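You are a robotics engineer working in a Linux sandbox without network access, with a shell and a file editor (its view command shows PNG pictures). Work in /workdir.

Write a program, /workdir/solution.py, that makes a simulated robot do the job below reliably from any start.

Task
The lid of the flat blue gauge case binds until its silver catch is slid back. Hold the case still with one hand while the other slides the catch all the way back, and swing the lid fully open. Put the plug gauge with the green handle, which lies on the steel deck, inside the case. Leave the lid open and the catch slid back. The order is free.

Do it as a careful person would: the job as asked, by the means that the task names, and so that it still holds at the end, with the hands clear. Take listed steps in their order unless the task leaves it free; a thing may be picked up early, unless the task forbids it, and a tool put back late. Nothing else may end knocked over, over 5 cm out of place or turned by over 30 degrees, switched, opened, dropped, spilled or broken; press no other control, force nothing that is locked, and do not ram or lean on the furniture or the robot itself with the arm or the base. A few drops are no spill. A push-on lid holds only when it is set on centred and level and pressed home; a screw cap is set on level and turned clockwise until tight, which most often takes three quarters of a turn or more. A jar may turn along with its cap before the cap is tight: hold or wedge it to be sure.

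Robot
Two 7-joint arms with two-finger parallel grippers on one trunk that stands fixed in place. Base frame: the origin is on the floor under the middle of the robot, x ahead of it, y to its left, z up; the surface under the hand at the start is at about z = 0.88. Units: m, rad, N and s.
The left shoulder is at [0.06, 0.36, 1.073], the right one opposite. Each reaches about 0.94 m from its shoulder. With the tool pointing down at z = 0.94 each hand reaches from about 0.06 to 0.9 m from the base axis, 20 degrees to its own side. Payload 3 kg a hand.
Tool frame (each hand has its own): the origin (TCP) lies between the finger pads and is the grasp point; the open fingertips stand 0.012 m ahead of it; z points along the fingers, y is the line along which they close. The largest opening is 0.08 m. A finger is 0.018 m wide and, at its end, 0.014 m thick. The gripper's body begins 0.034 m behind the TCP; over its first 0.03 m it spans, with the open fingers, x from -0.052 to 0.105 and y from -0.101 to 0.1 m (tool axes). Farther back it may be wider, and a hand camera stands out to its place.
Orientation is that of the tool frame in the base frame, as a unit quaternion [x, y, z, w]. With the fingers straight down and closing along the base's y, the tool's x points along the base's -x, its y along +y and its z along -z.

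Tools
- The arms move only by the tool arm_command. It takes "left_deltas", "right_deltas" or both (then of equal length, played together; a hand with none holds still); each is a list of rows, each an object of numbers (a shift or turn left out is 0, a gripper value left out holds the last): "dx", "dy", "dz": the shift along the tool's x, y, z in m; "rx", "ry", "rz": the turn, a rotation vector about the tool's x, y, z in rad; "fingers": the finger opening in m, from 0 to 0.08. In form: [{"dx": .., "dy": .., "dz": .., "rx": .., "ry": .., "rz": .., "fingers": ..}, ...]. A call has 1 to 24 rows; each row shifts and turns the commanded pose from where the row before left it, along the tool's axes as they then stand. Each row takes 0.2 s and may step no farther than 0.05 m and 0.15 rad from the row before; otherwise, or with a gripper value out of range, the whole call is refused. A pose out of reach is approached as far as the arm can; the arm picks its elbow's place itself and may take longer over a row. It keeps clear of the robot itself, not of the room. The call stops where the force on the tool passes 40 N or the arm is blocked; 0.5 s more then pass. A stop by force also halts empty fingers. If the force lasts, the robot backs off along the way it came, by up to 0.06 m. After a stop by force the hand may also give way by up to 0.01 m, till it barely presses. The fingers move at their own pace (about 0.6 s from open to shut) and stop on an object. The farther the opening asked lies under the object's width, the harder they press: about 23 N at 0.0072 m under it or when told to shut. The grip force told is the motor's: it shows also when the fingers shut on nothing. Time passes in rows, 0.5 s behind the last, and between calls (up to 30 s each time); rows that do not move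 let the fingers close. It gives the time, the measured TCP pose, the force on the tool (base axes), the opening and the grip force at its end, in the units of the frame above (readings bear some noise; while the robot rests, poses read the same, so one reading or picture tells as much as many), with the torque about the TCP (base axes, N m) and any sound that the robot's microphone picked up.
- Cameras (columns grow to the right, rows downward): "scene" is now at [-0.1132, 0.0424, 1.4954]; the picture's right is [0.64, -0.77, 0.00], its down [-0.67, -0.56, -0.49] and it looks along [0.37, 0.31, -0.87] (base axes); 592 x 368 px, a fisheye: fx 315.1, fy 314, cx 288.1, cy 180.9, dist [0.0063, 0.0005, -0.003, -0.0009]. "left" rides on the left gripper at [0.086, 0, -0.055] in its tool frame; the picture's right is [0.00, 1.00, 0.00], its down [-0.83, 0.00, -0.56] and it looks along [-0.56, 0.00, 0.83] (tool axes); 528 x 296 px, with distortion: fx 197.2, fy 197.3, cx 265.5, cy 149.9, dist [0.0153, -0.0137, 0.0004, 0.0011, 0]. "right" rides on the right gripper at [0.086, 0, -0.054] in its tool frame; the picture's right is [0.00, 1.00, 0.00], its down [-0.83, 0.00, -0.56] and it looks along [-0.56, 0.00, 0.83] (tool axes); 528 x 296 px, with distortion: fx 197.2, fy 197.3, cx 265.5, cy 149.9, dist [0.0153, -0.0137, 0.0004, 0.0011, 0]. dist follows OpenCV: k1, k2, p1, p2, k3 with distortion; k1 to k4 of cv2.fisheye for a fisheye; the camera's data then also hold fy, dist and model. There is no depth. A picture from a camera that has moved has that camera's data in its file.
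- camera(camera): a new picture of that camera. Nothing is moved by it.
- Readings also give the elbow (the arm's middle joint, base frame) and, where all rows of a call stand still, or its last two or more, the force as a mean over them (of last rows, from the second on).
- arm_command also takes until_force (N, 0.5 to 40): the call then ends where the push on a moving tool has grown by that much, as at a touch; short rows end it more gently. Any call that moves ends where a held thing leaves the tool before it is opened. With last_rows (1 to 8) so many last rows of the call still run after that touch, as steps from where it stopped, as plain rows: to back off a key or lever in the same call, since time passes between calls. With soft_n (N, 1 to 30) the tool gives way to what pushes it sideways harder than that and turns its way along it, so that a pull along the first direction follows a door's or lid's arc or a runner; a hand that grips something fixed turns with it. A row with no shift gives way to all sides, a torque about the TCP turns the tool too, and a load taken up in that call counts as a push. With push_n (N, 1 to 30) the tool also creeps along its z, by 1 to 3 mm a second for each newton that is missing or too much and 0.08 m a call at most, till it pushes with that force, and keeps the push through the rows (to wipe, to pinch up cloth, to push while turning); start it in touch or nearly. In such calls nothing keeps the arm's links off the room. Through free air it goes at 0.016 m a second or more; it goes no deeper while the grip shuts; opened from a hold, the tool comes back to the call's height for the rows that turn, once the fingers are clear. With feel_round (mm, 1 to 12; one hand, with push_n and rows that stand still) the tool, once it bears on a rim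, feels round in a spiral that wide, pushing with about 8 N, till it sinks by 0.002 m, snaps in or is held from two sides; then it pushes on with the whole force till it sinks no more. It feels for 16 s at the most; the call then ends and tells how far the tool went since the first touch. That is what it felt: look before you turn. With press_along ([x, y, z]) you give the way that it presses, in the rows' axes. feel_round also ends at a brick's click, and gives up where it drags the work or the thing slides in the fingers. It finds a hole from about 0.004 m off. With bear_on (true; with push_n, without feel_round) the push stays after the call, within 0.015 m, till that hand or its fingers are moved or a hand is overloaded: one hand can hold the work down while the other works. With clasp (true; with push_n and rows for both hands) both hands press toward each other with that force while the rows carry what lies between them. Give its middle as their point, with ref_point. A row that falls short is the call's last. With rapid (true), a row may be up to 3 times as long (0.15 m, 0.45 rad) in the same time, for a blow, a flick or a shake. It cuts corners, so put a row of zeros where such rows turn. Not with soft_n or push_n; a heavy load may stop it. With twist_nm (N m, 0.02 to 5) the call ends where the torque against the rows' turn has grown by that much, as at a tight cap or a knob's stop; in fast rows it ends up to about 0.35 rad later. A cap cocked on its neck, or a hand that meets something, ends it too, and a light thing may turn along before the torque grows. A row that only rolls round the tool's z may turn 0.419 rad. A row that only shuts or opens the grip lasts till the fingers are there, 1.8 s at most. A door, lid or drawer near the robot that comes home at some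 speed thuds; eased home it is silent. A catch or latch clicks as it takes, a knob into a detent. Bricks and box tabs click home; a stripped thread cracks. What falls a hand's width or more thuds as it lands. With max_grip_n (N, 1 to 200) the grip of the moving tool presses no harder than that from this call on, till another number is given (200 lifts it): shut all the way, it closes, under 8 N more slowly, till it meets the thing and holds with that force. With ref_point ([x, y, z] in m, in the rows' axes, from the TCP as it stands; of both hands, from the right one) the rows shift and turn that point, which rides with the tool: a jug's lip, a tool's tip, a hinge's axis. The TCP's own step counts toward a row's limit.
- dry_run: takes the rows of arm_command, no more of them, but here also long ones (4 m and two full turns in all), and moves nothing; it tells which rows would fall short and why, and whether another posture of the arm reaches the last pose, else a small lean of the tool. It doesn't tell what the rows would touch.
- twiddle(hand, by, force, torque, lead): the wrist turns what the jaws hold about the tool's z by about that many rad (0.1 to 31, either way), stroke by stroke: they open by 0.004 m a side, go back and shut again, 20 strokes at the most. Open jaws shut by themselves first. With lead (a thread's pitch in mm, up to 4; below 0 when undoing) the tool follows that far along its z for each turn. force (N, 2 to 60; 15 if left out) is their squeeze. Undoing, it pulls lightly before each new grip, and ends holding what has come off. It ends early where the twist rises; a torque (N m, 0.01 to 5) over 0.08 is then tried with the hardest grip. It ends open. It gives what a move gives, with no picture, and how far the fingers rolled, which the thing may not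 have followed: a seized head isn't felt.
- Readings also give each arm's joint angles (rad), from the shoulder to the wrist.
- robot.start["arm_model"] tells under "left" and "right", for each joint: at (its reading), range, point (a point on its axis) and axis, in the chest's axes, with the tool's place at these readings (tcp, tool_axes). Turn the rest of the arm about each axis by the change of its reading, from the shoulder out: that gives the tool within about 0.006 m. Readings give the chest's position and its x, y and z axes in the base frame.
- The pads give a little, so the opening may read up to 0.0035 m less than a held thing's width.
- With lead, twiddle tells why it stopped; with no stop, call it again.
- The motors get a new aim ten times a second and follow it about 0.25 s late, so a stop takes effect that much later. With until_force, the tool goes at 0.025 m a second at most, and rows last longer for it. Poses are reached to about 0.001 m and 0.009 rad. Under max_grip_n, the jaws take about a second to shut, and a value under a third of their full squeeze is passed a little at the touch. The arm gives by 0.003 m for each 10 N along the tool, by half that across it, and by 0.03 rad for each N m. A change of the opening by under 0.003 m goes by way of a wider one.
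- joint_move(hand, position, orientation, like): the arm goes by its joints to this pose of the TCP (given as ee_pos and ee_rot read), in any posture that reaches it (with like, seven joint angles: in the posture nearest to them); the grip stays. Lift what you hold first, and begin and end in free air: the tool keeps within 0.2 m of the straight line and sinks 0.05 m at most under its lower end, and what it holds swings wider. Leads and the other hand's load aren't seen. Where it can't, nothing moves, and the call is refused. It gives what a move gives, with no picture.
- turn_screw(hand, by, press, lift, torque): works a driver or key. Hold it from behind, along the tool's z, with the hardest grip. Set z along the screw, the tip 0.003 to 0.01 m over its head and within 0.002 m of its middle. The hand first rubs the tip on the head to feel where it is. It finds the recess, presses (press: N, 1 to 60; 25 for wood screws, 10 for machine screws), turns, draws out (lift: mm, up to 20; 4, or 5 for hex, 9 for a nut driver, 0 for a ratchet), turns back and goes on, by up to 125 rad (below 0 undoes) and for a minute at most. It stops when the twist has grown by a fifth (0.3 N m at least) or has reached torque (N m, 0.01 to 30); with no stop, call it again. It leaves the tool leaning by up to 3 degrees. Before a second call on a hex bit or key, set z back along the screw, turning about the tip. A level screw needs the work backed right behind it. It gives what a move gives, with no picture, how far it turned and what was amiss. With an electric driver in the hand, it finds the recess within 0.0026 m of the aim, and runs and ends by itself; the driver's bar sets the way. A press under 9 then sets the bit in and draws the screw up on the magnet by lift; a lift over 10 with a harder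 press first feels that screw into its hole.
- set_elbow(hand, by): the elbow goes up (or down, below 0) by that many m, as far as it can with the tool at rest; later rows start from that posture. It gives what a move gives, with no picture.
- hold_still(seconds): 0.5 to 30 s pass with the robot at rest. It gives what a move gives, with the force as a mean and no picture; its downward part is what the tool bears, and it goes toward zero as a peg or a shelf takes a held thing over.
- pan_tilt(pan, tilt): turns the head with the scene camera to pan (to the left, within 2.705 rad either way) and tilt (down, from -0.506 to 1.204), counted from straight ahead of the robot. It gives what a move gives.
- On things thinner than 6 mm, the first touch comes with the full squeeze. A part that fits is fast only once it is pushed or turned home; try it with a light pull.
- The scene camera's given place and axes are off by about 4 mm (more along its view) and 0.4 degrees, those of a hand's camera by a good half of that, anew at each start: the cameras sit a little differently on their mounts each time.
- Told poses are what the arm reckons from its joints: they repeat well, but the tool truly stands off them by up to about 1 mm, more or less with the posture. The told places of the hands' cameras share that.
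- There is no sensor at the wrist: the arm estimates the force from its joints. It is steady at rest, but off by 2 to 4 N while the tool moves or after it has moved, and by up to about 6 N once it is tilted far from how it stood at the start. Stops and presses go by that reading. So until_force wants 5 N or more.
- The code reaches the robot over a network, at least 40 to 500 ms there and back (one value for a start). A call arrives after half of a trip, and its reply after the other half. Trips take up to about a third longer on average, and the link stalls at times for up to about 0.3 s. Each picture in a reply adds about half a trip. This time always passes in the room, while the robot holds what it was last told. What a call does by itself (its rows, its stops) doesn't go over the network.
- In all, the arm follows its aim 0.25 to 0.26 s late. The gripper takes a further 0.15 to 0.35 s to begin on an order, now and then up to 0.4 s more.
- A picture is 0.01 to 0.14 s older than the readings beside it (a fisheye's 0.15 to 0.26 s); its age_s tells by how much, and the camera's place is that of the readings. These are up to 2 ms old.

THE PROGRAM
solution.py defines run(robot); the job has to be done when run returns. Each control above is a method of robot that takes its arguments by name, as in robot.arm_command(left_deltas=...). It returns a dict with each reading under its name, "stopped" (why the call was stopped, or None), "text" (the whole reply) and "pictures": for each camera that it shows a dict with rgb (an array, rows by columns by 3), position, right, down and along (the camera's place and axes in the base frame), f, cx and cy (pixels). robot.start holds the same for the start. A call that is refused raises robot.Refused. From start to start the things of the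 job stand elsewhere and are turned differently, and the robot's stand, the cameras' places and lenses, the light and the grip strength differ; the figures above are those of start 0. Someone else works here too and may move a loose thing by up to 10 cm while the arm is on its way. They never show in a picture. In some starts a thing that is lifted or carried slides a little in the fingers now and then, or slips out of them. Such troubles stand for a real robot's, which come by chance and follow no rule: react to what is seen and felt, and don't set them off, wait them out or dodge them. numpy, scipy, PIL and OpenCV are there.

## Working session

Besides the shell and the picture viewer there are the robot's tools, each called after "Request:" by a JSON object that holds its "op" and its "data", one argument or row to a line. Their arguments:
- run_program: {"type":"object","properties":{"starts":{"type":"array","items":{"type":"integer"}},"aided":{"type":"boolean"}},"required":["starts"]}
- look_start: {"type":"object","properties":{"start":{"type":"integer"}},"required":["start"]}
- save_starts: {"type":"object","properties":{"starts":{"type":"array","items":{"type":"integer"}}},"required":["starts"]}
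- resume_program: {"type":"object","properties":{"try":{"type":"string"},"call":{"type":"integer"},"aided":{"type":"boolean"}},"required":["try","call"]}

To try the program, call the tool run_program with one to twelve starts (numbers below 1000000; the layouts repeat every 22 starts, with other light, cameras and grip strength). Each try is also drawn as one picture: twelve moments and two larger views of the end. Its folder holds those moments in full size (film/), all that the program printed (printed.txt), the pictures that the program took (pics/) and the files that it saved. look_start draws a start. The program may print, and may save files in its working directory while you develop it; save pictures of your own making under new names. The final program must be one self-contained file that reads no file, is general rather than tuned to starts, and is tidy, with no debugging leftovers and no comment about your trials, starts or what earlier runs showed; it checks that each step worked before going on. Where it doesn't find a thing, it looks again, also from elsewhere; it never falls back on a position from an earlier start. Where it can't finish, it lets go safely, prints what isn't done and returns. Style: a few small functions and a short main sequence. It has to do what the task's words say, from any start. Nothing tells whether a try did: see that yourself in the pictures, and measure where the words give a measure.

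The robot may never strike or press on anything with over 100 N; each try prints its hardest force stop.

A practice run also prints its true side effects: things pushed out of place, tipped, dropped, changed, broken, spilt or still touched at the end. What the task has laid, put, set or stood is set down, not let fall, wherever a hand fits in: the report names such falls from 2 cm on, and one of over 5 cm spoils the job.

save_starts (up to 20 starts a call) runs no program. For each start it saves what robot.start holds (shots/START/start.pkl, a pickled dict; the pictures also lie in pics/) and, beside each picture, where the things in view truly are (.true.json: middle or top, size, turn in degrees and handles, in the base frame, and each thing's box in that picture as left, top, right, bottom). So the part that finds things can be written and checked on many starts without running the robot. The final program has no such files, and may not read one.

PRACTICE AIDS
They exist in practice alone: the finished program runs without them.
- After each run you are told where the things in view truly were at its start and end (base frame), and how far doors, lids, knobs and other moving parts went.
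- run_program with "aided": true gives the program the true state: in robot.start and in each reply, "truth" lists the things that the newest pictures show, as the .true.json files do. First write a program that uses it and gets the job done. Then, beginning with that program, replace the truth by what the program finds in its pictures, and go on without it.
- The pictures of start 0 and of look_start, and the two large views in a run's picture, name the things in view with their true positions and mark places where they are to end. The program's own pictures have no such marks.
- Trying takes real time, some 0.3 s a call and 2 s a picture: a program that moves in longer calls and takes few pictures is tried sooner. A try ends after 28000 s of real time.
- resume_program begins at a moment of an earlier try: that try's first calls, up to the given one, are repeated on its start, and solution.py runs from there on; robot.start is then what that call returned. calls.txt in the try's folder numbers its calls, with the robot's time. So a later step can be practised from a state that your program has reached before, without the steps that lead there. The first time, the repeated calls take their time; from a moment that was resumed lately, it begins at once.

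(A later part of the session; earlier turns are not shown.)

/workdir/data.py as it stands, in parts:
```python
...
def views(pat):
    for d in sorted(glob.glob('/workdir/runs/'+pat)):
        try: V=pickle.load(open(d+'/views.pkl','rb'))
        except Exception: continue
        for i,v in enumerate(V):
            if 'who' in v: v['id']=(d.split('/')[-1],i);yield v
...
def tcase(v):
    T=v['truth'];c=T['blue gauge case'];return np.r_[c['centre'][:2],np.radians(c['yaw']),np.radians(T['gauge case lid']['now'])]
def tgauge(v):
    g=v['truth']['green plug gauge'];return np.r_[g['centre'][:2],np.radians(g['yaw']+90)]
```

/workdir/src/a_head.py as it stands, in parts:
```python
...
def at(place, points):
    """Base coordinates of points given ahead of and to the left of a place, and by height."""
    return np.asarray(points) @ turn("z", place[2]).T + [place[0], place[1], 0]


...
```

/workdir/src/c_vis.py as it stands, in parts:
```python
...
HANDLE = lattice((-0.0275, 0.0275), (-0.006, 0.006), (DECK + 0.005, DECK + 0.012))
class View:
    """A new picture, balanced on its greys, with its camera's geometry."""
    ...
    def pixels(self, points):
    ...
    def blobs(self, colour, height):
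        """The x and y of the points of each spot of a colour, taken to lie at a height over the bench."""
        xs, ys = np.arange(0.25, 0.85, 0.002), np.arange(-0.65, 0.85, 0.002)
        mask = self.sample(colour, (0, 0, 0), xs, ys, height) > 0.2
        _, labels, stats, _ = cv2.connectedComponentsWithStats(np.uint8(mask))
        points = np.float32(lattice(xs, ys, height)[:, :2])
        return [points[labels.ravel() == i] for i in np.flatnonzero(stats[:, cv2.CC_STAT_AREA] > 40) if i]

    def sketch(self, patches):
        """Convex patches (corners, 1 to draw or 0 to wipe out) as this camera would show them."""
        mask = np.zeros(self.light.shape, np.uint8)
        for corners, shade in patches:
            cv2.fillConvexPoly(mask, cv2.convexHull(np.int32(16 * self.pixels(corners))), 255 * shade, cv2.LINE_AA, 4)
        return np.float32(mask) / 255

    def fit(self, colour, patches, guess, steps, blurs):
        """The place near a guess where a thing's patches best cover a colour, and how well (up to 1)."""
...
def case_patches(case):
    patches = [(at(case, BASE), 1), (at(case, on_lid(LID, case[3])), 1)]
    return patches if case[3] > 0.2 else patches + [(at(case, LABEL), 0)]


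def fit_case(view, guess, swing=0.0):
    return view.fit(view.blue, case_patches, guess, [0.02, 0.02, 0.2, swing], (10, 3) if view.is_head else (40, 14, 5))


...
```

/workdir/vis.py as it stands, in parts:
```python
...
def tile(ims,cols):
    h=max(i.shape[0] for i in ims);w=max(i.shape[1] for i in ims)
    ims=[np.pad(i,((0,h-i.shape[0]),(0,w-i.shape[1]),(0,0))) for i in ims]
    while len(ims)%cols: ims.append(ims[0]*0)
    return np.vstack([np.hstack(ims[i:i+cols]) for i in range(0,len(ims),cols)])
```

Request:
{"op": "run_program", "data": {
  "starts": [1,8],
  "aided": true
}}

```text
start 1: the program ran to its end; ended at 152 s after 94 calls; force stops 0; side effects: none; picture: runs/019_start1/film.png
truly, at the start (base frame, m): blue gauge case middle [0.522, -0.135, 0.894], turned 8.0 degrees; gauge case catch middle [0.591, -0.126, 0.905], slid to 0.0 (shut 0.0, open 0.022); gauge case lid middle [0.523, -0.134, 0.913], turned to -0.0 degrees (shut 0.0, open 105.0); green plug gauge middle [0.619, 0.474, 0.887], turned -171.0 degrees; empty graphite tray middle [0.768, -0.12, 0.883], turned -180.0 degrees
truly, at the end (base frame, m): blue gauge case middle [0.516, -0.134, 0.894], turned 8.0 degrees; gauge case catch middle [0.588, -0.147, 0.905], slid to 0.022 (shut 0.0, open 0.022); gauge case lid middle [0.43, -0.146, 0.971], turned to 105.0 degrees (shut 0.0, open 105.0); green plug gauge middle [0.498, -0.095, 0.89], turned 129.0 degrees; belt emergency stop middle [0.455, 0.74, 0.961], slid to 0.0 (shut 0.0, open 0.008); belt speed dial middle [0.545, 0.74, 0.946], turned to 0.0 degrees (shut -90.0, open 90.0); right lane switch middle [0.545, 0.835, 0.943], turned to 0.0 degrees (shut -45.0, open 45.0)
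truly, parts that move: gauge case catch slides from 0 (shut) to 22 (open) mm: 0 at the start, 0 to 22 on the way, 22 at the end; gauge case lid turns from 0 (shut) to 105 (open) degrees: -0 at the start, -0 to 105 on the way, 105 at the end; belt emergency stop slides from 0 (shut) to 8 (open) mm: 0 at the start, 0 to 0 on the way, 0 at the end; belt speed dial turns from -90 (shut) to 90 (open) degrees: 0 at the start, 0 to 0 on the way, 0 at the end; right lane switch turns from -45 (shut) to 45 (open) degrees: 0 at the start, 0 to 0 on the way, 0 at the end; left lane switch turns from -45 (shut) to 45 (open) degrees: 0 at the start, 0 to 0 on the way, 0 at the end
#   plan_pull ('left', [[0.98, 0.18, 0.0], [0.18, -0.98, 0.0], [0.0, 0.0, -1.0]], [-0.09, 0.0, 0.0]) 0.1s
Done.

start 8: the program ran to its end; ended at 196 s after 113 calls; force stops 0; side effects: none; picture: runs/019_start8/film.png
truly, at the start (base frame, m): blue gauge case middle [0.433, 0.2, 0.894], turned -129.0 degrees; gauge case catch middle [0.389, 0.146, 0.905], slid to 0.0 (shut 0.0, open 0.022); gauge case lid middle [0.433, 0.199, 0.913], turned to -0.0 degrees (shut 0.0, open 105.0); green plug gauge middle [0.608, 0.166, 0.887], turned 145.0 degrees; empty graphite tray middle [0.768, -0.12, 0.883], turned -180.0 degrees; belt emergency stop middle [0.455, 0.74, 0.961], slid to 0.0 (shut 0.0, open 0.008); belt speed dial middle [0.545, 0.74, 0.946], turned to 0.0 degrees (shut -90.0, open 90.0); right lane switch middle [0.545, 0.835, 0.943], turned to 0.0 degrees (shut -45.0, open 45.0)
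truly, at the end (base frame, m): blue gauge case middle [0.441, 0.211, 0.894], turned -129.0 degrees; gauge case catch middle [0.379, 0.171, 0.905], slid to 0.022 (shut 0.0, open 0.022); gauge case lid middle [0.496, 0.277, 0.971], turned to 105.0 degrees (shut 0.0, open 105.0); green plug gauge middle [0.476, 0.192, 0.89], turned 171.0 degrees; belt emergency stop middle [0.455, 0.74, 0.961], slid to 0.0 (shut 0.0, open 0.008); belt speed dial middle [0.545, 0.74, 0.946], turned to 0.0 degrees (shut -90.0, open 90.0); right lane switch middle [0.545, 0.835, 0.943], turned to 0.0 degrees (shut -45.0, open 45.0)
truly, parts that move: gauge case catch slides from 0 (shut) to 22 (open) mm: 0 at the start, 0 to 22 on the way, 22 at the end; gauge case lid turns from 0 (shut) to 105 (open) degrees: -0 at the start, -0 to 105 on the way, 105 at the end; belt emergency stop slides from 0 (shut) to 8 (open) mm: 0 at the start, 0 to 0 on the way, 0 at the end; belt speed dial turns from -90 (shut) to 90 (open) degrees: 0 at the start, 0 to 0 on the way, 0 at the end; right lane switch turns from -45 (shut) to 45 (open) degrees: 0 at the start, 0 to 0 on the way, 0 at the end
free_gauge: no hand can get at the gauge
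#   plan_pull ('left', [[0.99, -0.11, 0.0], [-0.11, -0.99, 0.0], [0.0, 0.0, -1.0]], [-0.045, -0.078, 0.0]) 0.0s
73 133.4 arm_c r stow_gauge/move [0.4793, 0.19, 0.9397] F [-0.2, -0.1, -0.7] w 0.0 23.4 STOP stopped in row 10 (right hand): the held thing left the tool; the commanded pose is now th
stow_gauge: the right hand did not get to where it was sent
stow_gauge: the fingers missed the gauge
Done.
```

```bash
cd /workdir && cut -c1-210 runs/019_start1/log.txt
```

```text
1 2.2 joint l survey/clear_hands/park/begin [0.3397, 0.5506, 1.2203] F [1.5, 1.0, -1.4] w 0.0801 0.0 
2 4.3 joint r survey/clear_hands/park/begin [0.3398, -0.5505, 1.2201] F [-0.9, 0.9, 0.1] w 0.0801 0.0 
3 5.5 pan_t r survey/views [0.3401, -0.5504, 1.22] F [-1.1, 0.8, 0.0] w 0.0801 0.0 
4 PIC 0 scene survey/views case [0.522, -0.135, 0.894] 8.0 0 catch 0.0 lid -0.0 green [0.619, 0.474, 0.887] -81.0 0
#   find_case [0.525, -0.133, 8.0, 0.0] 0.5s
#   find_gauge None 0.1s
#   find_rail 0.641 0.0s
#   find_panel 0.6903 0.0s
5 7.8 pan_t r survey/views [0.3401, -0.5504, 1.22] F [-1.1, 0.7, 0.1] w 0.0801 0.1 
6 PIC 1 scene survey/views case [0.522, -0.135, 0.894] 8.0 0 catch 0.0 lid -0.0 green [0.619, 0.474, 0.887] -81.0 0
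#   find_gauge None 0.1s
7 9.9 pan_t r survey/views [0.3401, -0.5504, 1.22] F [-0.9, 0.9, 0.0] w 0.0801 0.1 
8 PIC 2 scene survey/views case [0.522, -0.135, 0.894] 8.0 0 catch 0.0 lid -0.0 green [0.619, 0.474, 0.887] -81.0 0
#   find_gauge None 0.0s
9 12.4 joint l survey/views/begin [0.4995, 0.4007, 1.2001] F [-0.5, 1.1, -0.1] w 0.0801 0.0 
10 PIC 3 left survey/views case [0.522, -0.135, 0.894] 8.0 0 catch 0.0 lid -0.0 green [0.619, 0.474, 0.887] -81.0 0
#   find_gauge [0.6194, 0.4732, -80.7] 0.0s
11 15.0 joint l survey/clear_hands/park/begin [0.3406, 0.5498, 1.2203] F [-0.6, 0.9, -0.4] w 0.0801 0.0 
#   plan_catch ('left', -1) 0.1s
12 16.9 arm_c l slide_catch/hold_case/grip [0.3406, 0.5499, 1.2204] F [-0.3, 0.9, -0.4] w 0.0 33.1 
13 19.6 joint l slide_catch/hold_case/begin [0.4768, -0.0955, 1.0502] F [0.6, 1.5, 0.8] w 0.0 33.1 
14 PIC 4 left slide_catch/hold_case/see_case case [0.522, -0.135, 0.894] 8.0 0 catch 0.0 lid -0.0 green [0.619, 0.474, 0.887] -81.0 0
#   fit_case ([0.5245, -0.1346, 8.3, 0.0], 0.95) 0.1s
15 20.8 arm_c l slide_catch/hold_case/move [0.4768, -0.097, 0.9799] F [1.9, 1.4, 0.0] w 0.0 32.8 
16 PIC 5 left slide_catch/hold_case/see_case case [0.522, -0.135, 0.894] 8.0 0 catch 0.0 lid -0.0 green [0.619, 0.474, 0.887] -81.0 0
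#   fit_case ([0.525, -0.1347, 8.1, 0.0], 0.93) 0.1s
17 21.9 arm_c l slide_catch/hold_case/move [0.4769, -0.0962, 0.9521] F [1.6, 0.0, 0.1] w 0.0 33.1 
18 23.7 arm_c l slide_catch/hold_case/ease [0.4761, -0.0964, 0.9361] F [1.1, 0.0, -1.2] w 0.0 33.2 
19 25.5 arm_c l slide_catch/hold_case [0.4763, -0.0962, 0.9304] F [0.5, 3.3, 18.4] w 0.0 33.4 
20 27.1 arm_c r slide_catch/grip [0.3398, -0.5496, 1.2196] F [0.5, -0.1, -0.8] w 0.0249 0.0 
21 31.7 joint r slide_catch/begin [0.6291, -0.1201, 1.0393] F [0.8, 0.7, -1.3] w 0.0249 0.1 
22 PIC 6 right slide_catch/see_case case [0.522, -0.135, 0.894] 8.0 0 catch -0.0 lid -0.0 green [0.619, 0.474, 0.887] -81.0 0
#   fit_case ([0.519, -0.1357, 7.8, 0.0], 0.87) 0.1s
#   find_catch 0.0015 0.0s
23 33.2 arm_c r slide_catch/move [0.5968, -0.1288, 0.9538] F [-0.2, 0.8, 0.6] w 0.0249 0.2 
24 35.2 arm_c r slide_catch/ease [0.5912, -0.1291, 0.934] F [-0.5, 1.5, -0.5] w 0.0249 0.0 
25 36.6 arm_c r slide_catch/grip [0.5909, -0.129, 0.9342] F [-0.4, 1.3, -0.5] w 0.0051 43.4 
26 40.9 arm_c r slide_catch [0.5934, -0.1501, 0.9341] F [-3.5, 3.2, 0.0] w 0.0051 42.8 STOP stopped in row 18 (right hand): the force on the tool changed by as much as was asked; the
27 42.3 arm_c r slide_catch/grip [0.5946, -0.1496, 0.9343] F [-0.3, 2.7, -0.1] w 0.0249 0.0 
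28 43.7 arm_c r slide_catch/move [0.6232, -0.1251, 1.0393] F [0.1, 1.4, 0.7] w 0.0249 0.1 
29 PIC 7 right slide_catch/see_case case [0.522, -0.137, 0.894] 7.0 0 catch 0.022 lid -0.0 green [0.619, 0.474, 0.887] -81.0 0
#   fit_case ([0.5189, -0.137, 7.4, 0.0], 0.86) 0.1s
#   find_catch 0.0232 0.0s
30 45.3 arm_c l survey/clear_hands/withdraw [0.4348, -0.0643, 1.006] F [0.3, -0.6, -2.3] w 0.0 33.4 
31 46.5 arm_c l survey/clear_hands/withdraw [0.4343, -0.0644, 1.1206] F [0.8, 0.0, -1.4] w 0.0 33.2 
32 47.7 arm_c r survey/clear_hands/withdraw [0.6246, -0.1258, 1.119] F [0.9, 1.4, -0.9] w 0.0249 0.0 
33 50.1 joint l survey/clear_hands/park/begin [0.3396, 0.55, 1.22] F [0.5, 1.1, -0.9] w 0.0 33.5 
34 54.7 joint r survey/clear_hands/park/begin [0.3394, -0.5502, 1.2199] F [0.4, -0.4, 0.2] w 0.0249 0.1 
35 56.1 pan_t r survey/views [0.3394, -0.5501, 1.2199] F [0.4, -0.2, 0.3] w 0.0249 0.1 
36 PIC 8 scene survey/views case [0.521, -0.136, 0.894] 7.0 0 catch 0.022 lid -0.0 green [0.619, 0.474, 0.887] -81.0 0
#   find_case [0.5241, -0.1328, 7.8, 0.0] 1.1s
#   find_gauge None 0.1s
#   find_rail 0.641 0.0s
#   find_panel 0.6906 0.0s
37 59.0 pan_t r survey/views [0.3394, -0.5501, 1.2199] F [0.4, -0.2, 0.2] w 0.0249 0.0 
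38 PIC 9 scene survey/views case [0.521, -0.136, 0.894] 7.0 0 catch 0.022 lid -0.0 green [0.619, 0.474, 0.887] -81.0 0
#   find_gauge None 0.1s
39 61.0 pan_t r survey/views [0.3394, -0.5501, 1.2199] F [0.4, -0.3, 0.3] w 0.0249 0.1 
40 PIC 10 scene survey/views case [0.521, -0.136, 0.894] 7.0 0 catch 0.022 lid -0.0 green [0.619, 0.474, 0.887] -81.0 0
#   find_gauge None 0.1s
41 63.0 joint l survey/views/begin [0.5004, 0.3991, 1.1995] F [0.2, 0.0, -1.9] w 0.0 33.3 
42 PIC 11 left survey/views case [0.521, -0.136, 0.894] 7.0 0 catch 0.022 lid -0.0 green [0.619, 0.474, 0.887] -81.0 0
#   find_gauge [0.6208, 0.4737, -79.9] 0.1s
43 64.8 joint l survey/clear_hands/park/begin [0.3397, 0.5502, 1.2203] F [-0.2, 0.6, -1.6] w 0.0 33.9 
#   plan_carry None 0.2s
#   plan_pull ('left', [[0.98, 0.18, 0.0], [0.18, -0.98, 0.0], [0.0, 0.0, -1.0]], [-0.09, 0.0, 0.0]) 0.1s
44 66.1 arm_c l free_gauge/pull_gauge/grip [0.3403, 0.5501, 1.2199] F [-0.1, 1.0, -1.8] w 0.0 33.7 
45 71.1 joint l free_gauge/pull_gauge/begin [0.6201, 0.4771, 1.1202] F [0.7, 0.0, -0.6] w 0.0 33.1 
46 PIC 12 left free_gauge/pull_gauge/see_gauge case [0.521, -0.136, 0.894] 7.0 0 catch 0.022 lid -0.0 green [0.619, 0.474, 0.887] -81.0 0
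#   find_gauge [0.6179, 0.4762, -80.5] 0.1s
47 72.7 arm_c l free_gauge/pull_gauge/move [0.6174, 0.481, 0.9755] F [-0.5, 1.5, 1.2] w 0.0 33.0 
48 PIC 13 left free_gauge/pull_gauge/see_gauge case [0.521, -0.136, 0.894] 7.0 0 catch 0.022 lid -0.0 green [0.619, 0.474, 0.887] -81.0 0
#   find_gauge [0.6179, 0.4759, -80.9] 0.1s
49 74.0 arm_c l free_gauge/pull_gauge/move [0.6173, 0.4802, 0.9313] F [0.9, -1.6, 0.7] w 0.0 32.9 
50 76.4 arm_c l free_gauge/pull_gauge/ease [0.6177, 0.4805, 0.9072] F [0.8, -0.7, 2.0] w 0.0 33.6 
51 77.6 arm_c l free_gauge/pull_gauge [0.6182, 0.4806, 0.9071] F [0.9, -0.4, 6.9] w 0.0 33.2 
52 81.8 arm_c l free_gauge/pull_gauge [0.5291, 0.481, 0.9052] F [1.4, -1.4, 8.2] w 0.0 33.6 
53 83.0 arm_c l free_gauge/survey/clear_hands/withdraw [0.5279, 0.4811, 1.0004] F [0.0, 1.0, -1.3] w 0.0 33.3 
54 84.2 arm_c l free_gauge/survey/clear_hands/withdraw [0.5277, 0.4811, 1.121] F [-0.5, 0.3, -1.0] w 0.0 33.7 
55 89.3 joint l free_gauge/survey/clear_hands/park/begin [0.3402, 0.55, 1.2203] F [0.7, -0.3, -0.7] w 0.0 34.0 
56 90.7 pan_t r free_gauge/survey/views [0.3395, -0.5501, 1.2199] F [0.2, 1.0, 0.3] w 0.0249 0.3 
57 PIC 14 scene free_gauge/survey/views case [0.521, -0.136, 0.894] 7.0 0 catch 0.022 lid -0.0 green [0.534, 0.475, 0.886] -81.0 30
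#   find_case [0.5241, -0.1331, 7.9, 0.0] 0.8s
#   find_gauge [0.5325, 0.487, -81.7] 0.0s
#   find_rail 0.641 0.0s
#   find_panel 0.6909 0.0s
#   plan_carry ('left', 458, 1, [[0.532, 0.487, 0.94], [0.509, -0.095, 0.94]]) 1.1s
58 94.0 pan_t r survey/views [0.3395, -0.5501, 1.2199] F [0.1, 1.0, 0.3] w 0.0249 0.0 
59 PIC 15 scene survey/views case [0.521, -0.136, 0.894] 7.0 0 catch 0.022 lid -0.0 green [0.534, 0.475, 0.886] -81.0 30
#   find_case [0.5241, -0.1337, 7.5, 0.0] 0.9s
#   find_gauge [0.5323, 0.4856, -82.8] 0.0s
#   find_rail 0.641 0.0s
#   find_panel 0.6906 0.0s
60 96.9 arm_c r open_lid/grip [0.3395, -0.5501, 1.2199] F [-0.1, 1.2, 0.6] w 0.0705 0.1 
61 99.5 joint r open_lid/begin [0.5768, -0.1228, 1.05] F [1.1, 0.9, -1.1] w 0.0705 0.1 
62 PIC 16 right open_lid/see_case case [0.521, -0.136, 0.894] 7.0 0 catch 0.022 lid -0.0 green [0.534, 0.475, 0.886] -81.0 30
#   fit_case ([0.5221, -0.1354, 7.6, 0.0], 0.92) 0.1s
63 100.8 arm_c r open_lid/move [0.5752, -0.1261, 0.9753] F [1.5, 0.1, -1.2] w 0.0705 0.1 
64 PIC 17 right open_lid/see_case case [0.521, -0.136, 0.894] 7.0 0 catch 0.022 lid -0.0 green [0.534, 0.475, 0.886] -81.0 30
#   fit_case ([0.5257, -0.1349, 7.5, 0.0], 0.86) 0.1s
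65 101.8 arm_c r open_lid/move [0.5789, -0.1247, 0.9441] F [0.7, 1.7, -0.2] w 0.0705 0.1 
66 103.2 arm_c r open_lid/ease [0.5789, -0.1253, 0.9321] F [0.5, 2.0, -0.3] w 0.0705 0.1 
67 104.6 arm_c r open_lid/move [0.5636, -0.1271, 0.9314] F [1.3, 0.8, -0.3] w 0.0705 0.1 
68 108.8 arm_c r open_lid/move [0.3959, -0.1485, 1.0451] F [1.6, 1.2, 0.7] w 0.0705 0.2 
69 110.2 arm_c r open_lid/move [0.4055, -0.1474, 1.0442] F [-0.1, 1.7, 0.2] w 0.0705 0.2 
70 112.0 arm_c r open_lid/move [0.5791, -0.1259, 1.1198] F [1.5, 2.7, -0.7] w 0.0705 0.2 
71 PIC 18 right open_lid/see_case case [0.517, -0.136, 0.894] 8.0 0 catch 0.022 lid 105.0 green [0.534, 0.475, 0.886] -81.0 30
#   fit_case ([0.5144, -0.1368, 7.9, 101.5], 0.93) 0.1s
72 114.9 joint r survey/clear_hands/park/begin [0.3399, -0.5505, 1.22] F [0.2, 0.9, -0.5] w 0.0705 0.0 
73 116.0 pan_t r survey/views [0.3401, -0.5504, 1.2202] F [-0.7, 0.3, -0.4] w 0.0705 0.1 
74 PIC 19 scene survey/views case [0.517, -0.136, 0.894] 8.0 0 catch 0.022 lid 105.0 green [0.534, 0.475, 0.886] -81.0 30
#   find_case [0.5169, -0.1341, 8.0, 101.5] 0.9s
#   find_gauge [0.5321, 0.4866, -83.0] 0.0s
#   find_rail 0.641 0.0s
#   find_panel 0.6907 0.0s
#   plan_carry ('left', 457, 1, [[0.532, 0.487, 0.94], [0.501, -0.096, 0.94]]) 1.1s
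75 119.7 arm_c l stow_gauge/grasp_gauge/grip [0.3405, 0.5499, 1.2201] F [1.4, 1.1, -0.8] w 0.03 0.1 
76 122.9 joint l stow_gauge/grasp_gauge/begin [0.5013, -0.0967, 1.1204] F [-0.4, -0.1, -1.0] w 0.03 0.0 
77 PIC 20 left stow_gauge/grasp_gauge/see_case case [0.517, -0.136, 0.894] 8.0 0 catch 0.022 lid 105.0 green [0.534, 0.475, 0.886] -81.0 30
#   fit_case ([0.5137, -0.1349, 7.6, 101.5], 0.94) 0.1s
78 125.8 joint l stow_gauge/grasp_gauge/begin [0.5319, 0.4867, 1.1202] F [-0.7, -0.5, -0.7] w 0.03 0.1 
79 PIC 21 left stow_gauge/grasp_gauge/see_gauge case [0.517, -0.136, 0.894] 8.0 0 catch 0.022 lid 105.0 green [0.534, 0.475, 0.886] -81.0 30
#   find_gauge [0.5324, 0.4736, -80.8] 0.1s
80 127.4 arm_c l stow_gauge/grasp_gauge/move [0.5328, 0.473, 0.9997] F [-0.6, 0.9, -0.8] w 0.03 0.0 
81 PIC 22 left stow_gauge/grasp_gauge/see_gauge case [0.517, -0.136, 0.894] 8.0 0 catch 0.022 lid 105.0 green [0.534, 0.475, 0.886] -81.0 30
#   find_gauge [0.5329, 0.4732, -80.7] 0.1s
#   plan_carry ('left', 457, 1, [[0.533, 0.473, 0.94], [0.498, -0.097, 0.94]]) 0.5s
82 129.3 arm_c l stow_gauge/grasp_gauge/move [0.533, 0.4733, 0.9206] F [0.4, 1.2, -1.0] w 0.03 0.2 
83 131.7 arm_c l stow_gauge/grasp_gauge/ease [0.5331, 0.4733, 0.893] F [-0.2, 0.4, -0.4] w 0.03 0.0 
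84 133.1 arm_c l stow_gauge/grasp_gauge/grip [0.5331, 0.4733, 0.8931] F [0.1, 0.4, -0.1] w 0.0135 43.0 
85 138.5 arm_c l stow_gauge/move [0.5063, 0.061, 0.9415] F [-0.3, 1.0, -0.9] w 0.0135 42.7 
86 140.7 arm_c l stow_gauge/move [0.4953, -0.0965, 0.9424] F [-0.4, 1.0, -0.7] w 0.0135 42.7 
87 141.5 arm_c l stow_gauge/move [0.4992, -0.0959, 0.9286] F [-0.4, 0.7, -1.1] w 0.0135 42.8 
88 144.3 arm_c l stow_gauge/ease [0.4981, -0.0967, 0.8971] F [-1.0, 0.8, 2.4] w 0.0135 43.0 
89 145.7 arm_c l stow_gauge/grip [0.498, -0.0968, 0.8961] F [-2.0, -0.6, 0.4] w 0.0204 0.0 
90 146.9 arm_c l stow_gauge/withdraw [0.4982, -0.0969, 0.996] F [-0.4, 1.7, -1.3] w 0.0204 0.1 
91 148.3 arm_c l stow_gauge/withdraw [0.4983, -0.0968, 1.1196] F [-0.1, -0.8, -1.9] w 0.0204 0.1 
92 PIC 23 left stow_gauge/see_case case [0.516, -0.134, 0.894] 8.0 0 catch 0.022 lid 105.0 green [0.498, -0.095, 0.89] 219.0 30
#   fit_case ([0.5121, -0.1331, 7.8, 101.5], 0.91) 0.1s
93 PIC 24 left stow_gauge case [0.516, -0.134, 0.894] 8.0 0 catch 0.022 lid 105.0 green [0.498, -0.095, 0.89] 219.0 30
#   find_gauge [0.4945, -0.0946, -141.1] 0.0s
94 151.6 joint l clear_hands/park/begin [0.3396, 0.5497, 1.2202] F [-0.2, 0.4, -1.0] w 0.0204 0.2 
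Done.
```

```bash
cd /workdir && cut -c1-210 runs/019_start8/log.txt | sed -n '28,200p'
```

```text
19 35.9 arm_c r slide_catch [0.3703, 0.159, 0.9342] F [3.1, 0.6, 0.5] w 0.005 30.2 STOP stopped in row 18 (right hand): the force on the tool changed by as much as was asked; the
20 37.4 arm_c r slide_catch/grip [0.3698, 0.1589, 0.9335] F [-0.6, 0.3, 0.7] w 0.025 0.1 
21 38.7 arm_c r slide_catch/move [0.3672, 0.1196, 1.039] F [-1.0, -0.4, 0.6] w 0.025 0.1 
22 PIC 4 right slide_catch/see_case case [0.433, 0.201, 0.894] -130.0 0 catch 0.022 lid -0.0 green [0.608, 0.166, 0.887] 235.0 0
#   fit_case ([0.4339, 0.2018, -129.8, 0.0], 0.88) 0.1s
#   find_catch 0.0217 0.0s
23 40.4 arm_c l survey/clear_hands/withdraw [0.4911, 0.2751, 1.0099] F [-1.3, -2.4, 0.7] w 0.0 23.5 
24 41.9 arm_c l survey/clear_hands/withdraw [0.4905, 0.275, 1.1202] F [-1.0, 1.0, -0.4] w 0.0 23.1 
25 43.2 arm_c r survey/clear_hands/withdraw [0.367, 0.1193, 1.1201] F [-0.6, -0.2, 0.4] w 0.025 0.1 
26 47.1 joint l survey/clear_hands/park/begin [0.3394, 0.5497, 1.2203] F [-1.6, -0.5, 0.2] w 0.0 23.2 
27 49.6 joint r survey/clear_hands/park/begin [0.3398, -0.5503, 1.2199] F [0.8, -0.7, 0.0] w 0.025 0.1 
28 50.8 pan_t r survey/views [0.3402, -0.55, 1.2198] F [0.0, -0.7, 0.4] w 0.025 0.1 
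29 PIC 5 scene survey/views case [0.433, 0.201, 0.894] -130.0 0 catch 0.022 lid -0.0 green [0.608, 0.166, 0.887] 235.0 0
#   find_case [0.4366, 0.2023, -129.0, 0.0] 0.8s
#   find_gauge [0.6291, 0.1907, 54.0] 0.0s
#   find_rail 0.639 0.0s
#   find_panel 0.6803 0.0s
#   plan_carry None 0.1s
free_gauge: no hand can get at the gauge
30 54.4 pan_t r survey/views [0.3402, -0.55, 1.2198] F [-0.5, -0.8, 0.4] w 0.025 0.0 
31 PIC 6 scene survey/views case [0.433, 0.201, 0.894] -130.0 0 catch 0.022 lid -0.0 green [0.608, 0.166, 0.887] 235.0 0
#   find_case [0.4366, 0.2023, -128.9, 0.0] 0.8s
#   find_gauge [0.6141, 0.1705, -126.0] 0.0s
#   find_rail 0.639 0.0s
#   find_panel 0.6804 0.0s
#   plan_carry None 0.1s
#   plan_pull ('left', [[0.99, -0.11, 0.0], [-0.11, -0.99, 0.0], [0.0, 0.0, -1.0]], [-0.045, -0.078, 0.0]) 0.0s
32 56.9 arm_c l free_gauge/pull_gauge/grip [0.3399, 0.5499, 1.22] F [-0.1, 0.8, 1.2] w 0.0 23.0 
33 61.6 joint l free_gauge/pull_gauge/begin [0.617, 0.1733, 1.1193] F [-1.0, 2.7, 1.4] w 0.0 22.9 
34 PIC 7 left free_gauge/pull_gauge/see_gauge case [0.433, 0.201, 0.894] -130.0 0 catch 0.022 lid -0.0 green [0.608, 0.166, 0.887] 235.0 0
#   find_gauge [0.6061, 0.1674, -125.0] 0.1s
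35 63.5 arm_c l free_gauge/pull_gauge/move [0.6084, 0.1714, 0.9779] F [-1.5, 1.2, 1.4] w 0.0 23.3 
36 PIC 8 left free_gauge/pull_gauge/see_gauge case [0.433, 0.201, 0.894] -130.0 0 catch 0.022 lid -0.0 green [0.608, 0.166, 0.887] 235.0 0
#   find_gauge [0.6065, 0.1663, -125.5] 0.1s
37 65.0 arm_c l free_gauge/pull_gauge/move [0.6097, 0.1697, 0.9303] F [-2.6, -0.6, 0.9] w 0.0 23.4 
38 67.5 arm_c l free_gauge/pull_gauge/ease [0.6095, 0.1694, 0.9071] F [-2.9, 1.6, 5.9] w 0.0 23.3 
39 68.7 arm_c l free_gauge/pull_gauge [0.6092, 0.1696, 0.9071] F [-2.2, 1.9, 7.0] w 0.0 23.3 
40 73.3 arm_c l free_gauge/pull_gauge [0.5656, 0.0925, 0.9053] F [-0.3, 4.2, 8.6] w 0.0 23.5 
41 74.6 arm_c l free_gauge/survey/clear_hands/withdraw [0.5642, 0.0924, 1.0016] F [-0.7, 2.6, -0.7] w 0.0 23.3 
42 75.9 arm_c l free_gauge/survey/clear_hands/withdraw [0.5642, 0.0922, 1.1195] F [-2.4, 1.1, 0.5] w 0.0 23.6 
43 80.4 joint l free_gauge/survey/clear_hands/park/begin [0.3397, 0.5501, 1.22] F [-0.4, -0.9, -0.7] w 0.0 23.8 
44 81.6 pan_t r free_gauge/survey/views [0.3403, -0.5498, 1.2198] F [-0.1, -0.5, 0.6] w 0.025 0.0 
45 PIC 9 scene free_gauge/survey/views case [0.433, 0.201, 0.894] -130.0 0 catch 0.022 lid -0.0 green [0.563, 0.091, 0.886] 234.0 30
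#   find_case [0.4364, 0.2019, -129.2, 0.0] 1.0s
#   find_gauge [0.5671, 0.0947, -128.5] 0.0s
#   find_rail 0.639 0.0s
#   find_panel 0.6804 0.0s
#   plan_carry ('right', 231, 1, [[0.567, 0.095, 0.94], [0.474, 0.184, 0.94]]) 1.2s
46 85.4 pan_t r survey/views [0.3403, -0.5498, 1.2198] F [0.2, -0.4, 0.4] w 0.025 0.1 
47 PIC 10 scene survey/views case [0.433, 0.201, 0.894] -130.0 0 catch 0.022 lid -0.0 green [0.563, 0.091, 0.886] 234.0 30
#   find_case [0.4364, 0.2019, -129.2, 0.0] 1.2s
#   find_gauge [0.5668, 0.094, -128.9] 0.1s
#   find_rail 0.639 0.0s
#   find_panel 0.6802 0.0s
48 88.9 arm_c l open_lid/grip [0.3398, 0.55, 1.2199] F [-1.4, -0.1, -1.6] w 0.0703 0.1 
49 93.5 joint l open_lid/begin [0.404, 0.1579, 1.0494] F [-0.8, 0.5, 0.8] w 0.0703 0.1 
50 PIC 11 left open_lid/see_case case [0.433, 0.201, 0.894] -130.0 0 catch 0.022 lid -0.0 green [0.563, 0.091, 0.886] 234.0 30
#   fit_case ([0.4345, 0.2039, -129.4, 0.0], 0.97) 0.1s
51 94.9 arm_c l open_lid/move [0.4025, 0.1601, 0.9751] F [-2.3, 0.9, 1.6] w 0.0703 0.1 
52 PIC 12 left open_lid/see_case case [0.433, 0.201, 0.894] -130.0 0 catch 0.022 lid -0.0 green [0.563, 0.091, 0.886] 234.0 30
#   fit_case ([0.4345, 0.2035, -129.4, 0.0], 0.96) 0.1s
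53 96.3 arm_c l open_lid/move [0.4034, 0.1605, 0.9447] F [-1.3, 0.3, -0.2] w 0.0703 0.0 
54 98.0 arm_c l open_lid/ease [0.4021, 0.1602, 0.9323] F [-1.5, -0.7, 1.2] w 0.0703 0.1 
55 99.5 arm_c l open_lid/move [0.4119, 0.1711, 0.9322] F [-3.1, -2.1, 0.0] w 0.0703 0.6 
56 103.8 arm_c l open_lid/move [0.5197, 0.3044, 1.043] F [-3.0, -2.4, 1.0] w 0.0703 0.4 
57 105.5 arm_c l open_lid/move [0.513, 0.2945, 1.0446] F [-0.4, 1.5, 0.0] w 0.0703 0.0 
58 107.4 arm_c l open_lid/move [0.4013, 0.1596, 1.1198] F [-2.8, 1.1, 0.6] w 0.0703 0.1 
59 PIC 13 left open_lid/see_case case [0.441, 0.211, 0.894] -129.0 0 catch 0.022 lid 105.0 green [0.563, 0.091, 0.886] 234.0 30
#   fit_case ([0.4427, 0.2151, -129.1, 104.9], 0.94) 0.1s
60 112.4 joint l survey/clear_hands/park/begin [0.34, 0.5499, 1.2198] F [-0.3, -0.7, -1.1] w 0.0703 0.1 
61 113.6 pan_t r survey/views [0.3402, -0.5498, 1.2198] F [0.0, -0.9, 0.6] w 0.025 0.0 
62 PIC 14 scene survey/views case [0.441, 0.211, 0.894] -129.0 0 catch 0.022 lid 105.0 green [0.563, 0.091, 0.886] 234.0 30
#   find_case [0.4442, 0.212, -129.0, 104.9] 0.8s
#   find_gauge [0.5667, 0.0938, -128.5] 0.0s
#   find_rail 0.639 0.0s
#   find_panel 0.6803 0.0s
#   plan_carry ('right', 231, 1, [[0.567, 0.094, 0.94], [0.482, 0.195, 0.94]]) 1.4s
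63 117.5 arm_c r stow_gauge/grasp_gauge/grip [0.3402, -0.5498, 1.2198] F [0.1, -1.0, 1.1] w 0.03 0.1 
64 120.9 joint r stow_gauge/grasp_gauge/begin [0.4816, 0.1948, 1.1196] F [0.3, -0.7, 0.6] w 0.03 0.0 
65 PIC 15 right stow_gauge/grasp_gauge/see_case case [0.441, 0.211, 0.894] -129.0 0 catch 0.022 lid 105.0 green [0.563, 0.091, 0.886] 234.0 30
#   fit_case ([0.4399, 0.2106, -129.7, 104.9], 0.93) 0.0s
66 122.8 joint r stow_gauge/grasp_gauge/begin [0.5669, 0.0939, 1.1201] F [-0.3, -2.0, 0.8] w 0.03 0.0 
67 PIC 16 right stow_gauge/grasp_gauge/see_gauge case [0.441, 0.211, 0.894] -129.0 0 catch 0.022 lid 105.0 green [0.563, 0.091, 0.886] 234.0 30
#   find_gauge [0.5622, 0.0911, -126.1] 0.1s
68 124.8 arm_c r stow_gauge/grasp_gauge/move [0.5619, 0.0905, 0.9995] F [0.2, -0.3, -0.6] w 0.03 0.2 
69 PIC 17 right stow_gauge/grasp_gauge/see_gauge case [0.441, 0.211, 0.894] -129.0 0 catch 0.022 lid 105.0 green [0.563, 0.091, 0.886] 234.0 30
#   find_gauge [0.5631, 0.0923, -126.4] 0.0s
#   plan_carry ('right', 231, 1, [[0.563, 0.092, 0.94], [0.477, 0.193, 0.94]]) 0.2s
70 126.5 arm_c r stow_gauge/grasp_gauge/move [0.5635, 0.0927, 0.9206] F [-0.7, -0.7, 1.5] w 0.03 0.0 
71 129.0 arm_c r stow_gauge/grasp_gauge/ease [0.5632, 0.0917, 0.8935] F [-0.4, -1.1, 0.2] w 0.03 0.0 
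72 130.5 arm_c r stow_gauge/grasp_gauge/grip [0.5631, 0.0917, 0.8935] F [0.1, -1.8, 0.4] w 0.0138 29.8 
73 133.4 arm_c r stow_gauge/move [0.4793, 0.19, 0.9397] F [-0.2, -0.1, -0.7] w 0.0 23.4 STOP stopped in row 10 (right hand): the held thing left the tool; the commanded pose is now th
74 134.9 arm_c r stow_gauge/grip [0.4794, 0.1898, 0.9397] F [-0.1, -0.8, -0.8] w 0.02 0.1 
stow_gauge: the right hand did not get to where it was sent
75 136.2 arm_c r survey/clear_hands/withdraw [0.4795, 0.19, 1.0401] F [-0.1, -0.6, -0.7] w 0.02 0.0 
76 137.3 arm_c r survey/clear_hands/withdraw [0.4801, 0.1896, 1.1203] F [-1.0, -1.4, 0.2] w 0.02 0.1 
77 140.4 joint r survey/clear_hands/park/begin [0.34, -0.5501, 1.2197] F [0.3, 0.1, 0.7] w 0.02 0.1 
78 141.6 pan_t r survey/views [0.3405, -0.5501, 1.2196] F [-0.2, -1.2, -0.1] w 0.02 0.2 
79 PIC 18 scene survey/views case [0.441, 0.211, 0.894] -129.0 0 catch 0.022 lid 105.0 green [0.56, 0.138, 0.886] 269.0 30
#   find_case [0.4449, 0.2123, -129.0, 104.9] 0.8s
#   find_gauge [0.5631, 0.1395, -93.9] 0.0s
#   find_rail 0.639 0.0s
#   find_panel 0.6802 0.0s
#   plan_carry ('right', 266, 1, [[0.563, 0.14, 0.94], [0.482, 0.195, 0.94]]) 0.4s
80 144.7 arm_c r stow_gauge/grasp_gauge/grip [0.3405, -0.5501, 1.2196] F [0.3, -1.3, 0.1] w 0.03 0.0 
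81 147.9 joint r stow_gauge/grasp_gauge/begin [0.4826, 0.1953, 1.1199] F [0.0, -0.9, 0.3] w 0.03 0.1 
82 PIC 19 right stow_gauge/grasp_gauge/see_case case [0.441, 0.211, 0.894] -129.0 0 catch 0.022 lid 105.0 green [0.56, 0.138, 0.886] 269.0 30
#   fit_case ([0.44, 0.2105, -129.6, 104.9], 0.94) 0.0s
83 149.5 joint r stow_gauge/grasp_gauge/begin [0.5633, 0.1392, 1.1199] F [-0.7, -0.1, -0.4] w 0.03 0.0 
84 PIC 20 right stow_gauge/grasp_gauge/see_gauge case [0.441, 0.211, 0.894] -129.0 0 catch 0.022 lid 105.0 green [0.56, 0.138, 0.886] 269.0 30
#   find_gauge [0.5587, 0.1378, -91.9] 0.1s
85 151.2 arm_c r stow_gauge/grasp_gauge/move [0.5585, 0.1383, 1.0006] F [-1.7, -1.5, 0.9] w 0.03 0.1 
86 PIC 21 right stow_gauge/grasp_gauge/see_gauge case [0.441, 0.211, 0.894] -129.0 0 catch 0.022 lid 105.0 green [0.56, 0.138, 0.886] 269.0 30
#   find_gauge [0.5592, 0.1392, -91.5] 0.1s
#   plan_carry ('right', 266, 1, [[0.559, 0.139, 0.94], [0.477, 0.193, 0.94]]) 0.2s
87 153.0 arm_c r stow_gauge/grasp_gauge/move [0.5596, 0.1401, 0.9193] F [1.3, -0.1, 1.6] w 0.03 0.0 
88 155.5 arm_c r stow_gauge/grasp_gauge/ease [0.5597, 0.1391, 0.8935] F [-0.2, -1.4, -0.6] w 0.03 0.0 
89 157.1 arm_c r stow_gauge/grasp_gauge/grip [0.5598, 0.1391, 0.8938] F [-0.3, -2.0, -0.5] w 0.0 23.3 
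stow_gauge: the fingers missed the gauge
90 158.3 arm_c r survey/clear_hands/withdraw [0.5589, 0.138, 0.9936] F [-0.2, -0.3, 0.0] w 0.0 24.0 
91 159.9 arm_c r survey/clear_hands/withdraw [0.5588, 0.1385, 1.1205] F [-0.5, -1.2, 1.0] w 0.0 23.4 
92 162.9 joint r survey/clear_hands/park/begin [0.3399, -0.5503, 1.2195] F [1.4, 0.0, 0.6] w 0.0 23.5 
93 164.2 pan_t r survey/views [0.3404, -0.5503, 1.2194] F [1.0, -0.5, 1.0] w 0.0 23.5 
94 PIC 22 scene survey/views case [0.441, 0.211, 0.894] -129.0 0 catch 0.022 lid 105.0 green [0.52, 0.08, 0.886] 268.0 30
#   find_case [0.4442, 0.2121, -129.1, 104.9] 1.0s
#   find_gauge [0.5225, 0.0809, -93.7] 0.1s
#   find_rail 0.639 0.0s
#   find_panel 0.6802 0.0s
#   plan_carry ('right', 266, 1, [[0.522, 0.081, 0.94], [0.482, 0.195, 0.94]]) 1.4s
95 168.5 arm_c r stow_gauge/grasp_gauge/grip [0.3404, -0.5503, 1.2194] F [0.8, -0.3, 1.4] w 0.03 0.1 
96 171.8 joint r stow_gauge/grasp_gauge/begin [0.4816, 0.1951, 1.1202] F [-1.3, -1.8, 1.4] w 0.03 0.0 
97 PIC 23 right stow_gauge/grasp_gauge/see_case case [0.441, 0.211, 0.894] -129.0 0 catch 0.022 lid 105.0 green [0.52, 0.08, 0.886] 268.0 30
#   fit_case ([0.4397, 0.2108, -129.9, 104.9], 0.93) 0.1s
98 173.5 joint r stow_gauge/grasp_gauge/begin [0.5223, 0.0809, 1.1201] F [0.5, 0.2, 0.4] w 0.03 0.0 
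99 PIC 24 right stow_gauge/grasp_gauge/see_gauge case [0.441, 0.211, 0.894] -129.0 0 catch 0.022 lid 105.0 green [0.52, 0.08, 0.886] 268.0 30
#   find_gauge [0.5185, 0.0798, -92.3] 0.1s
100 175.4 arm_c r stow_gauge/grasp_gauge/move [0.5186, 0.0799, 1.0001] F [0.1, -0.2, 0.8] w 0.03 0.1 
101 PIC 25 right stow_gauge/grasp_gauge/see_gauge case [0.441, 0.211, 0.894] -129.0 0 catch 0.022 lid 105.0 green [0.52, 0.08, 0.886] 268.0 30
#   find_gauge [0.5188, 0.0806, -91.6] 0.0s
#   plan_carry ('right', 266, 1, [[0.519, 0.081, 0.94], [0.477, 0.193, 0.94]]) 0.2s
102 177.2 arm_c r stow_gauge/grasp_gauge/move [0.5188, 0.0808, 0.9192] F [0.5, -1.7, 0.2] w 0.03 0.0 
103 179.7 arm_c r stow_gauge/grasp_gauge/ease [0.5192, 0.0809, 0.8946] F [0.9, -0.9, 0.5] w 0.03 0.1 
104 181.2 arm_c r stow_gauge/grasp_gauge/grip [0.5192, 0.0809, 0.8946] F [-0.3, -0.9, 0.5] w 0.0135 30.1 
105 183.7 arm_c r stow_gauge/move [0.4764, 0.1926, 0.9398] F [-1.2, -1.9, -0.8] w 0.0135 30.0 
106 184.6 arm_c r stow_gauge/move [0.4767, 0.1927, 0.9278] F [-0.4, -1.2, -0.2] w 0.0135 29.8 
107 187.5 arm_c r stow_gauge/ease [0.4772, 0.1934, 0.8987] F [-0.4, -2.5, 4.1] w 0.0135 30.0 
108 189.6 arm_c r stow_gauge/grip [0.4772, 0.1934, 0.8987] F [0.5, -1.8, 0.1] w 0.0195 0.0 
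109 190.9 arm_c r stow_gauge/withdraw [0.4762, 0.1929, 0.9964] F [0.6, -1.1, -0.1] w 0.0195 0.2 
110 192.4 arm_c r stow_gauge/withdraw [0.4772, 0.1926, 1.1208] F [0.8, -0.7, -0.2] w 0.0195 0.2 
111 PIC 26 right stow_gauge/see_case case [0.441, 0.211, 0.894] -129.0 0 catch 0.022 lid 105.0 green [0.476, 0.192, 0.89] 261.0 30
#   fit_case ([0.4396, 0.2105, -129.8, 104.9], 0.9) 0.0s
112 PIC 27 right stow_gauge case [0.441, 0.211, 0.894] -129.0 0 catch 0.022 lid 105.0 green [0.476, 0.192, 0.89] 261.0 30
#   find_gauge [0.4757, 0.1937, -99.2] 0.1s
113 196.4 joint r clear_hands/park/begin [0.3398, -0.5497, 1.2198] F [-0.3, -1.6, 0.2] w 0.0195 0.1 
Done.
```

View /workdir/runs/019_start8/film.png

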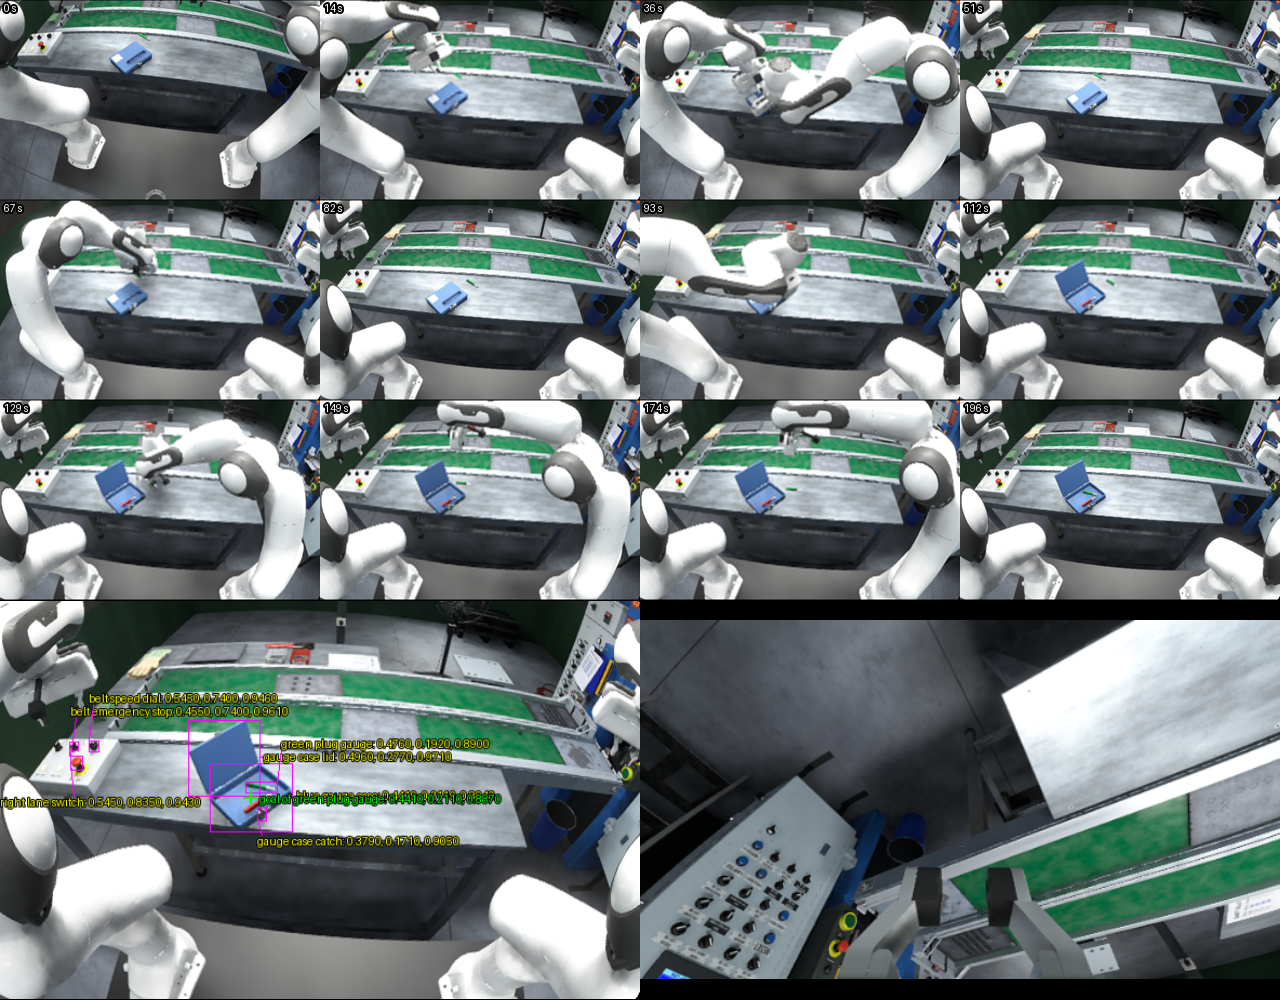

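```bash
cd /workdir && cat > t.py <<'E'
from data import *
P=list(views('019_start1'))
ims=[]
for i in (0,1):
    v=P[i];V=View(v);t=tgauge(v);u=V.pixels(np.array([[*t[:2],0.887]]))[0].astype(int)
    c=lambda a:cv2.resize(a[u[1]-20:u[1]+20,u[0]-30:u[0]+30],None,fx=8,fy=8,interpolation=cv2.INTER_NEAREST)
    ims+=[c(v['rgb'][:,:,::-1]),c(np.uint8(np.dstack([V.green*500]*3)))]
    for b in V.blobs(V.green,0.887):
        m,s,a=cv2.minAreaRect(b);print(np.round(m,3),np.round(s,3),len(b))
        if max(s)<0.1: print(V.fit(V.green, lambda place: [(at(place, HANDLE), 1)], np.r_[m, np.radians(a + 90 * (s[1] > s[0]))], [0.004, 0.004, 0.1], (4,)))
for i in (16,17,18,20):
    v=P[i];V=View(v);c,q=fit_case(V,tcase(v),0.2*(i==18));im=v['rgb'][:,:,::-1].copy()
    m=V.sketch(case_patches(c));cs,_=cv2.findContours(np.uint8(m>0.5),cv2.RETR_LIST,cv2.CHAIN_APPROX_NONE);cv2.drawContours(im,cs,-1,(0,255,255),1)
    ims+=[im,np.uint8(np.dstack([V.blue*500]*3))]
cv2.imwrite('pics/v.png',tile(ims,4))
rng=np.random.default_rng(0)
for v in views('018*'):
    if v['id'][1]==13:
        V=View(v);t=tcase(v);o=[]
        for k in range(4):
            c,q=fit_case(V,t+np.r_[rng.normal(0,0.007,2),0,0],0.2);o+=[np.r_[np.linalg.norm(c[:2]-t[:2])*1000,np.degrees(c[3]-t[3]),q].round(1)]
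        print(v['id'],*o)
E
python t.py
```

```text
[0.62  0.499] [0.054 0.024] 291
(array([0.619, 0.498, 1.668]), np.float64(0.5425563141396778))
[0.772 0.383] [0.746 0.152] 28091
[ 0.773 -0.446] [0.408 0.15 ] 15249
[0.623 0.497] [0.025 0.054] 296
(array([0.621, 0.496, 1.691]), np.float64(0.5418836783604123))
[0.773 0.381] [0.152 0.75 ] 28002
[ 0.774 -0.422] [0.352 0.148] 12791
('018_start0', 13) [ 3.1 -1.1  0.9] [ 3.2 -1.1  0.9] [ 3.1 -1.2  0.9] [ 3.1 -1.2  0.9]
('018_start10', 13) [ 1.9 -0.6  0.9] [ 1.9 -0.6  0.9] [ 1.8 -0.6  0.9] [ 1.8 -0.5  0.9]
('018_start11', 13) [ 2.8 -0.8  0.8] [ 2.7 -0.8  0.8] [ 2.8 -0.7  0.8] [ 2.9 -0.6  0.8]
('018_start12', 13) [ 1.5 -0.3  0.9] [ 1.6 -0.3  0.9] [ 1.6 -0.3  0.9] [ 1.6 -0.3  0.9]
('018_start15', 13) [ 2.4 -0.3  0.9] [ 2.4 -0.4  0.9] [ 2.4 -0.4  0.9] [ 2.4 -0.4  0.9]
('018_start2', 13) [ 1.1 -0.8  0.9] [ 1.1 -0.7  0.9] [ 0.9 -0.7  0.9] [ 1.  -0.7  0.9]
('018_start3', 13) [ 3.6 -2.2  0.9] [ 3.5 -2.3  0.9] [ 3.5 -2.3  0.9] [ 3.5 -2.2  0.9]
('018_start4', 13) [ 2.  -1.4  0.9] [ 2.  -1.3  0.9] [ 2.  -1.4  0.9] [ 2.1 -1.4  0.9]
('018_start5', 13) [ 1.4 -0.7  0.9] [ 1.4 -0.9  0.9] [ 1.6 -0.8  0.9] [ 1.5 -0.8  0.9]
('018_start6', 13) [ 1.1 -1.8  0.8] [ 1.2 -1.9  0.8] [ 1.3 -2.   0.8] [ 1.3 -2.   0.8]
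('018_start7', 13) [ 1.6 -0.5  0.9] [ 1.5 -0.6  0.9] [ 1.4 -0.5  0.9] [ 1.4 -0.7  0.9]
('018_start9', 13) [ 2.5 -1.6  0.8] [ 2.4 -1.5  0.8] [ 2.5 -1.6  0.8] [ 2.5 -1.5  0.8]
```

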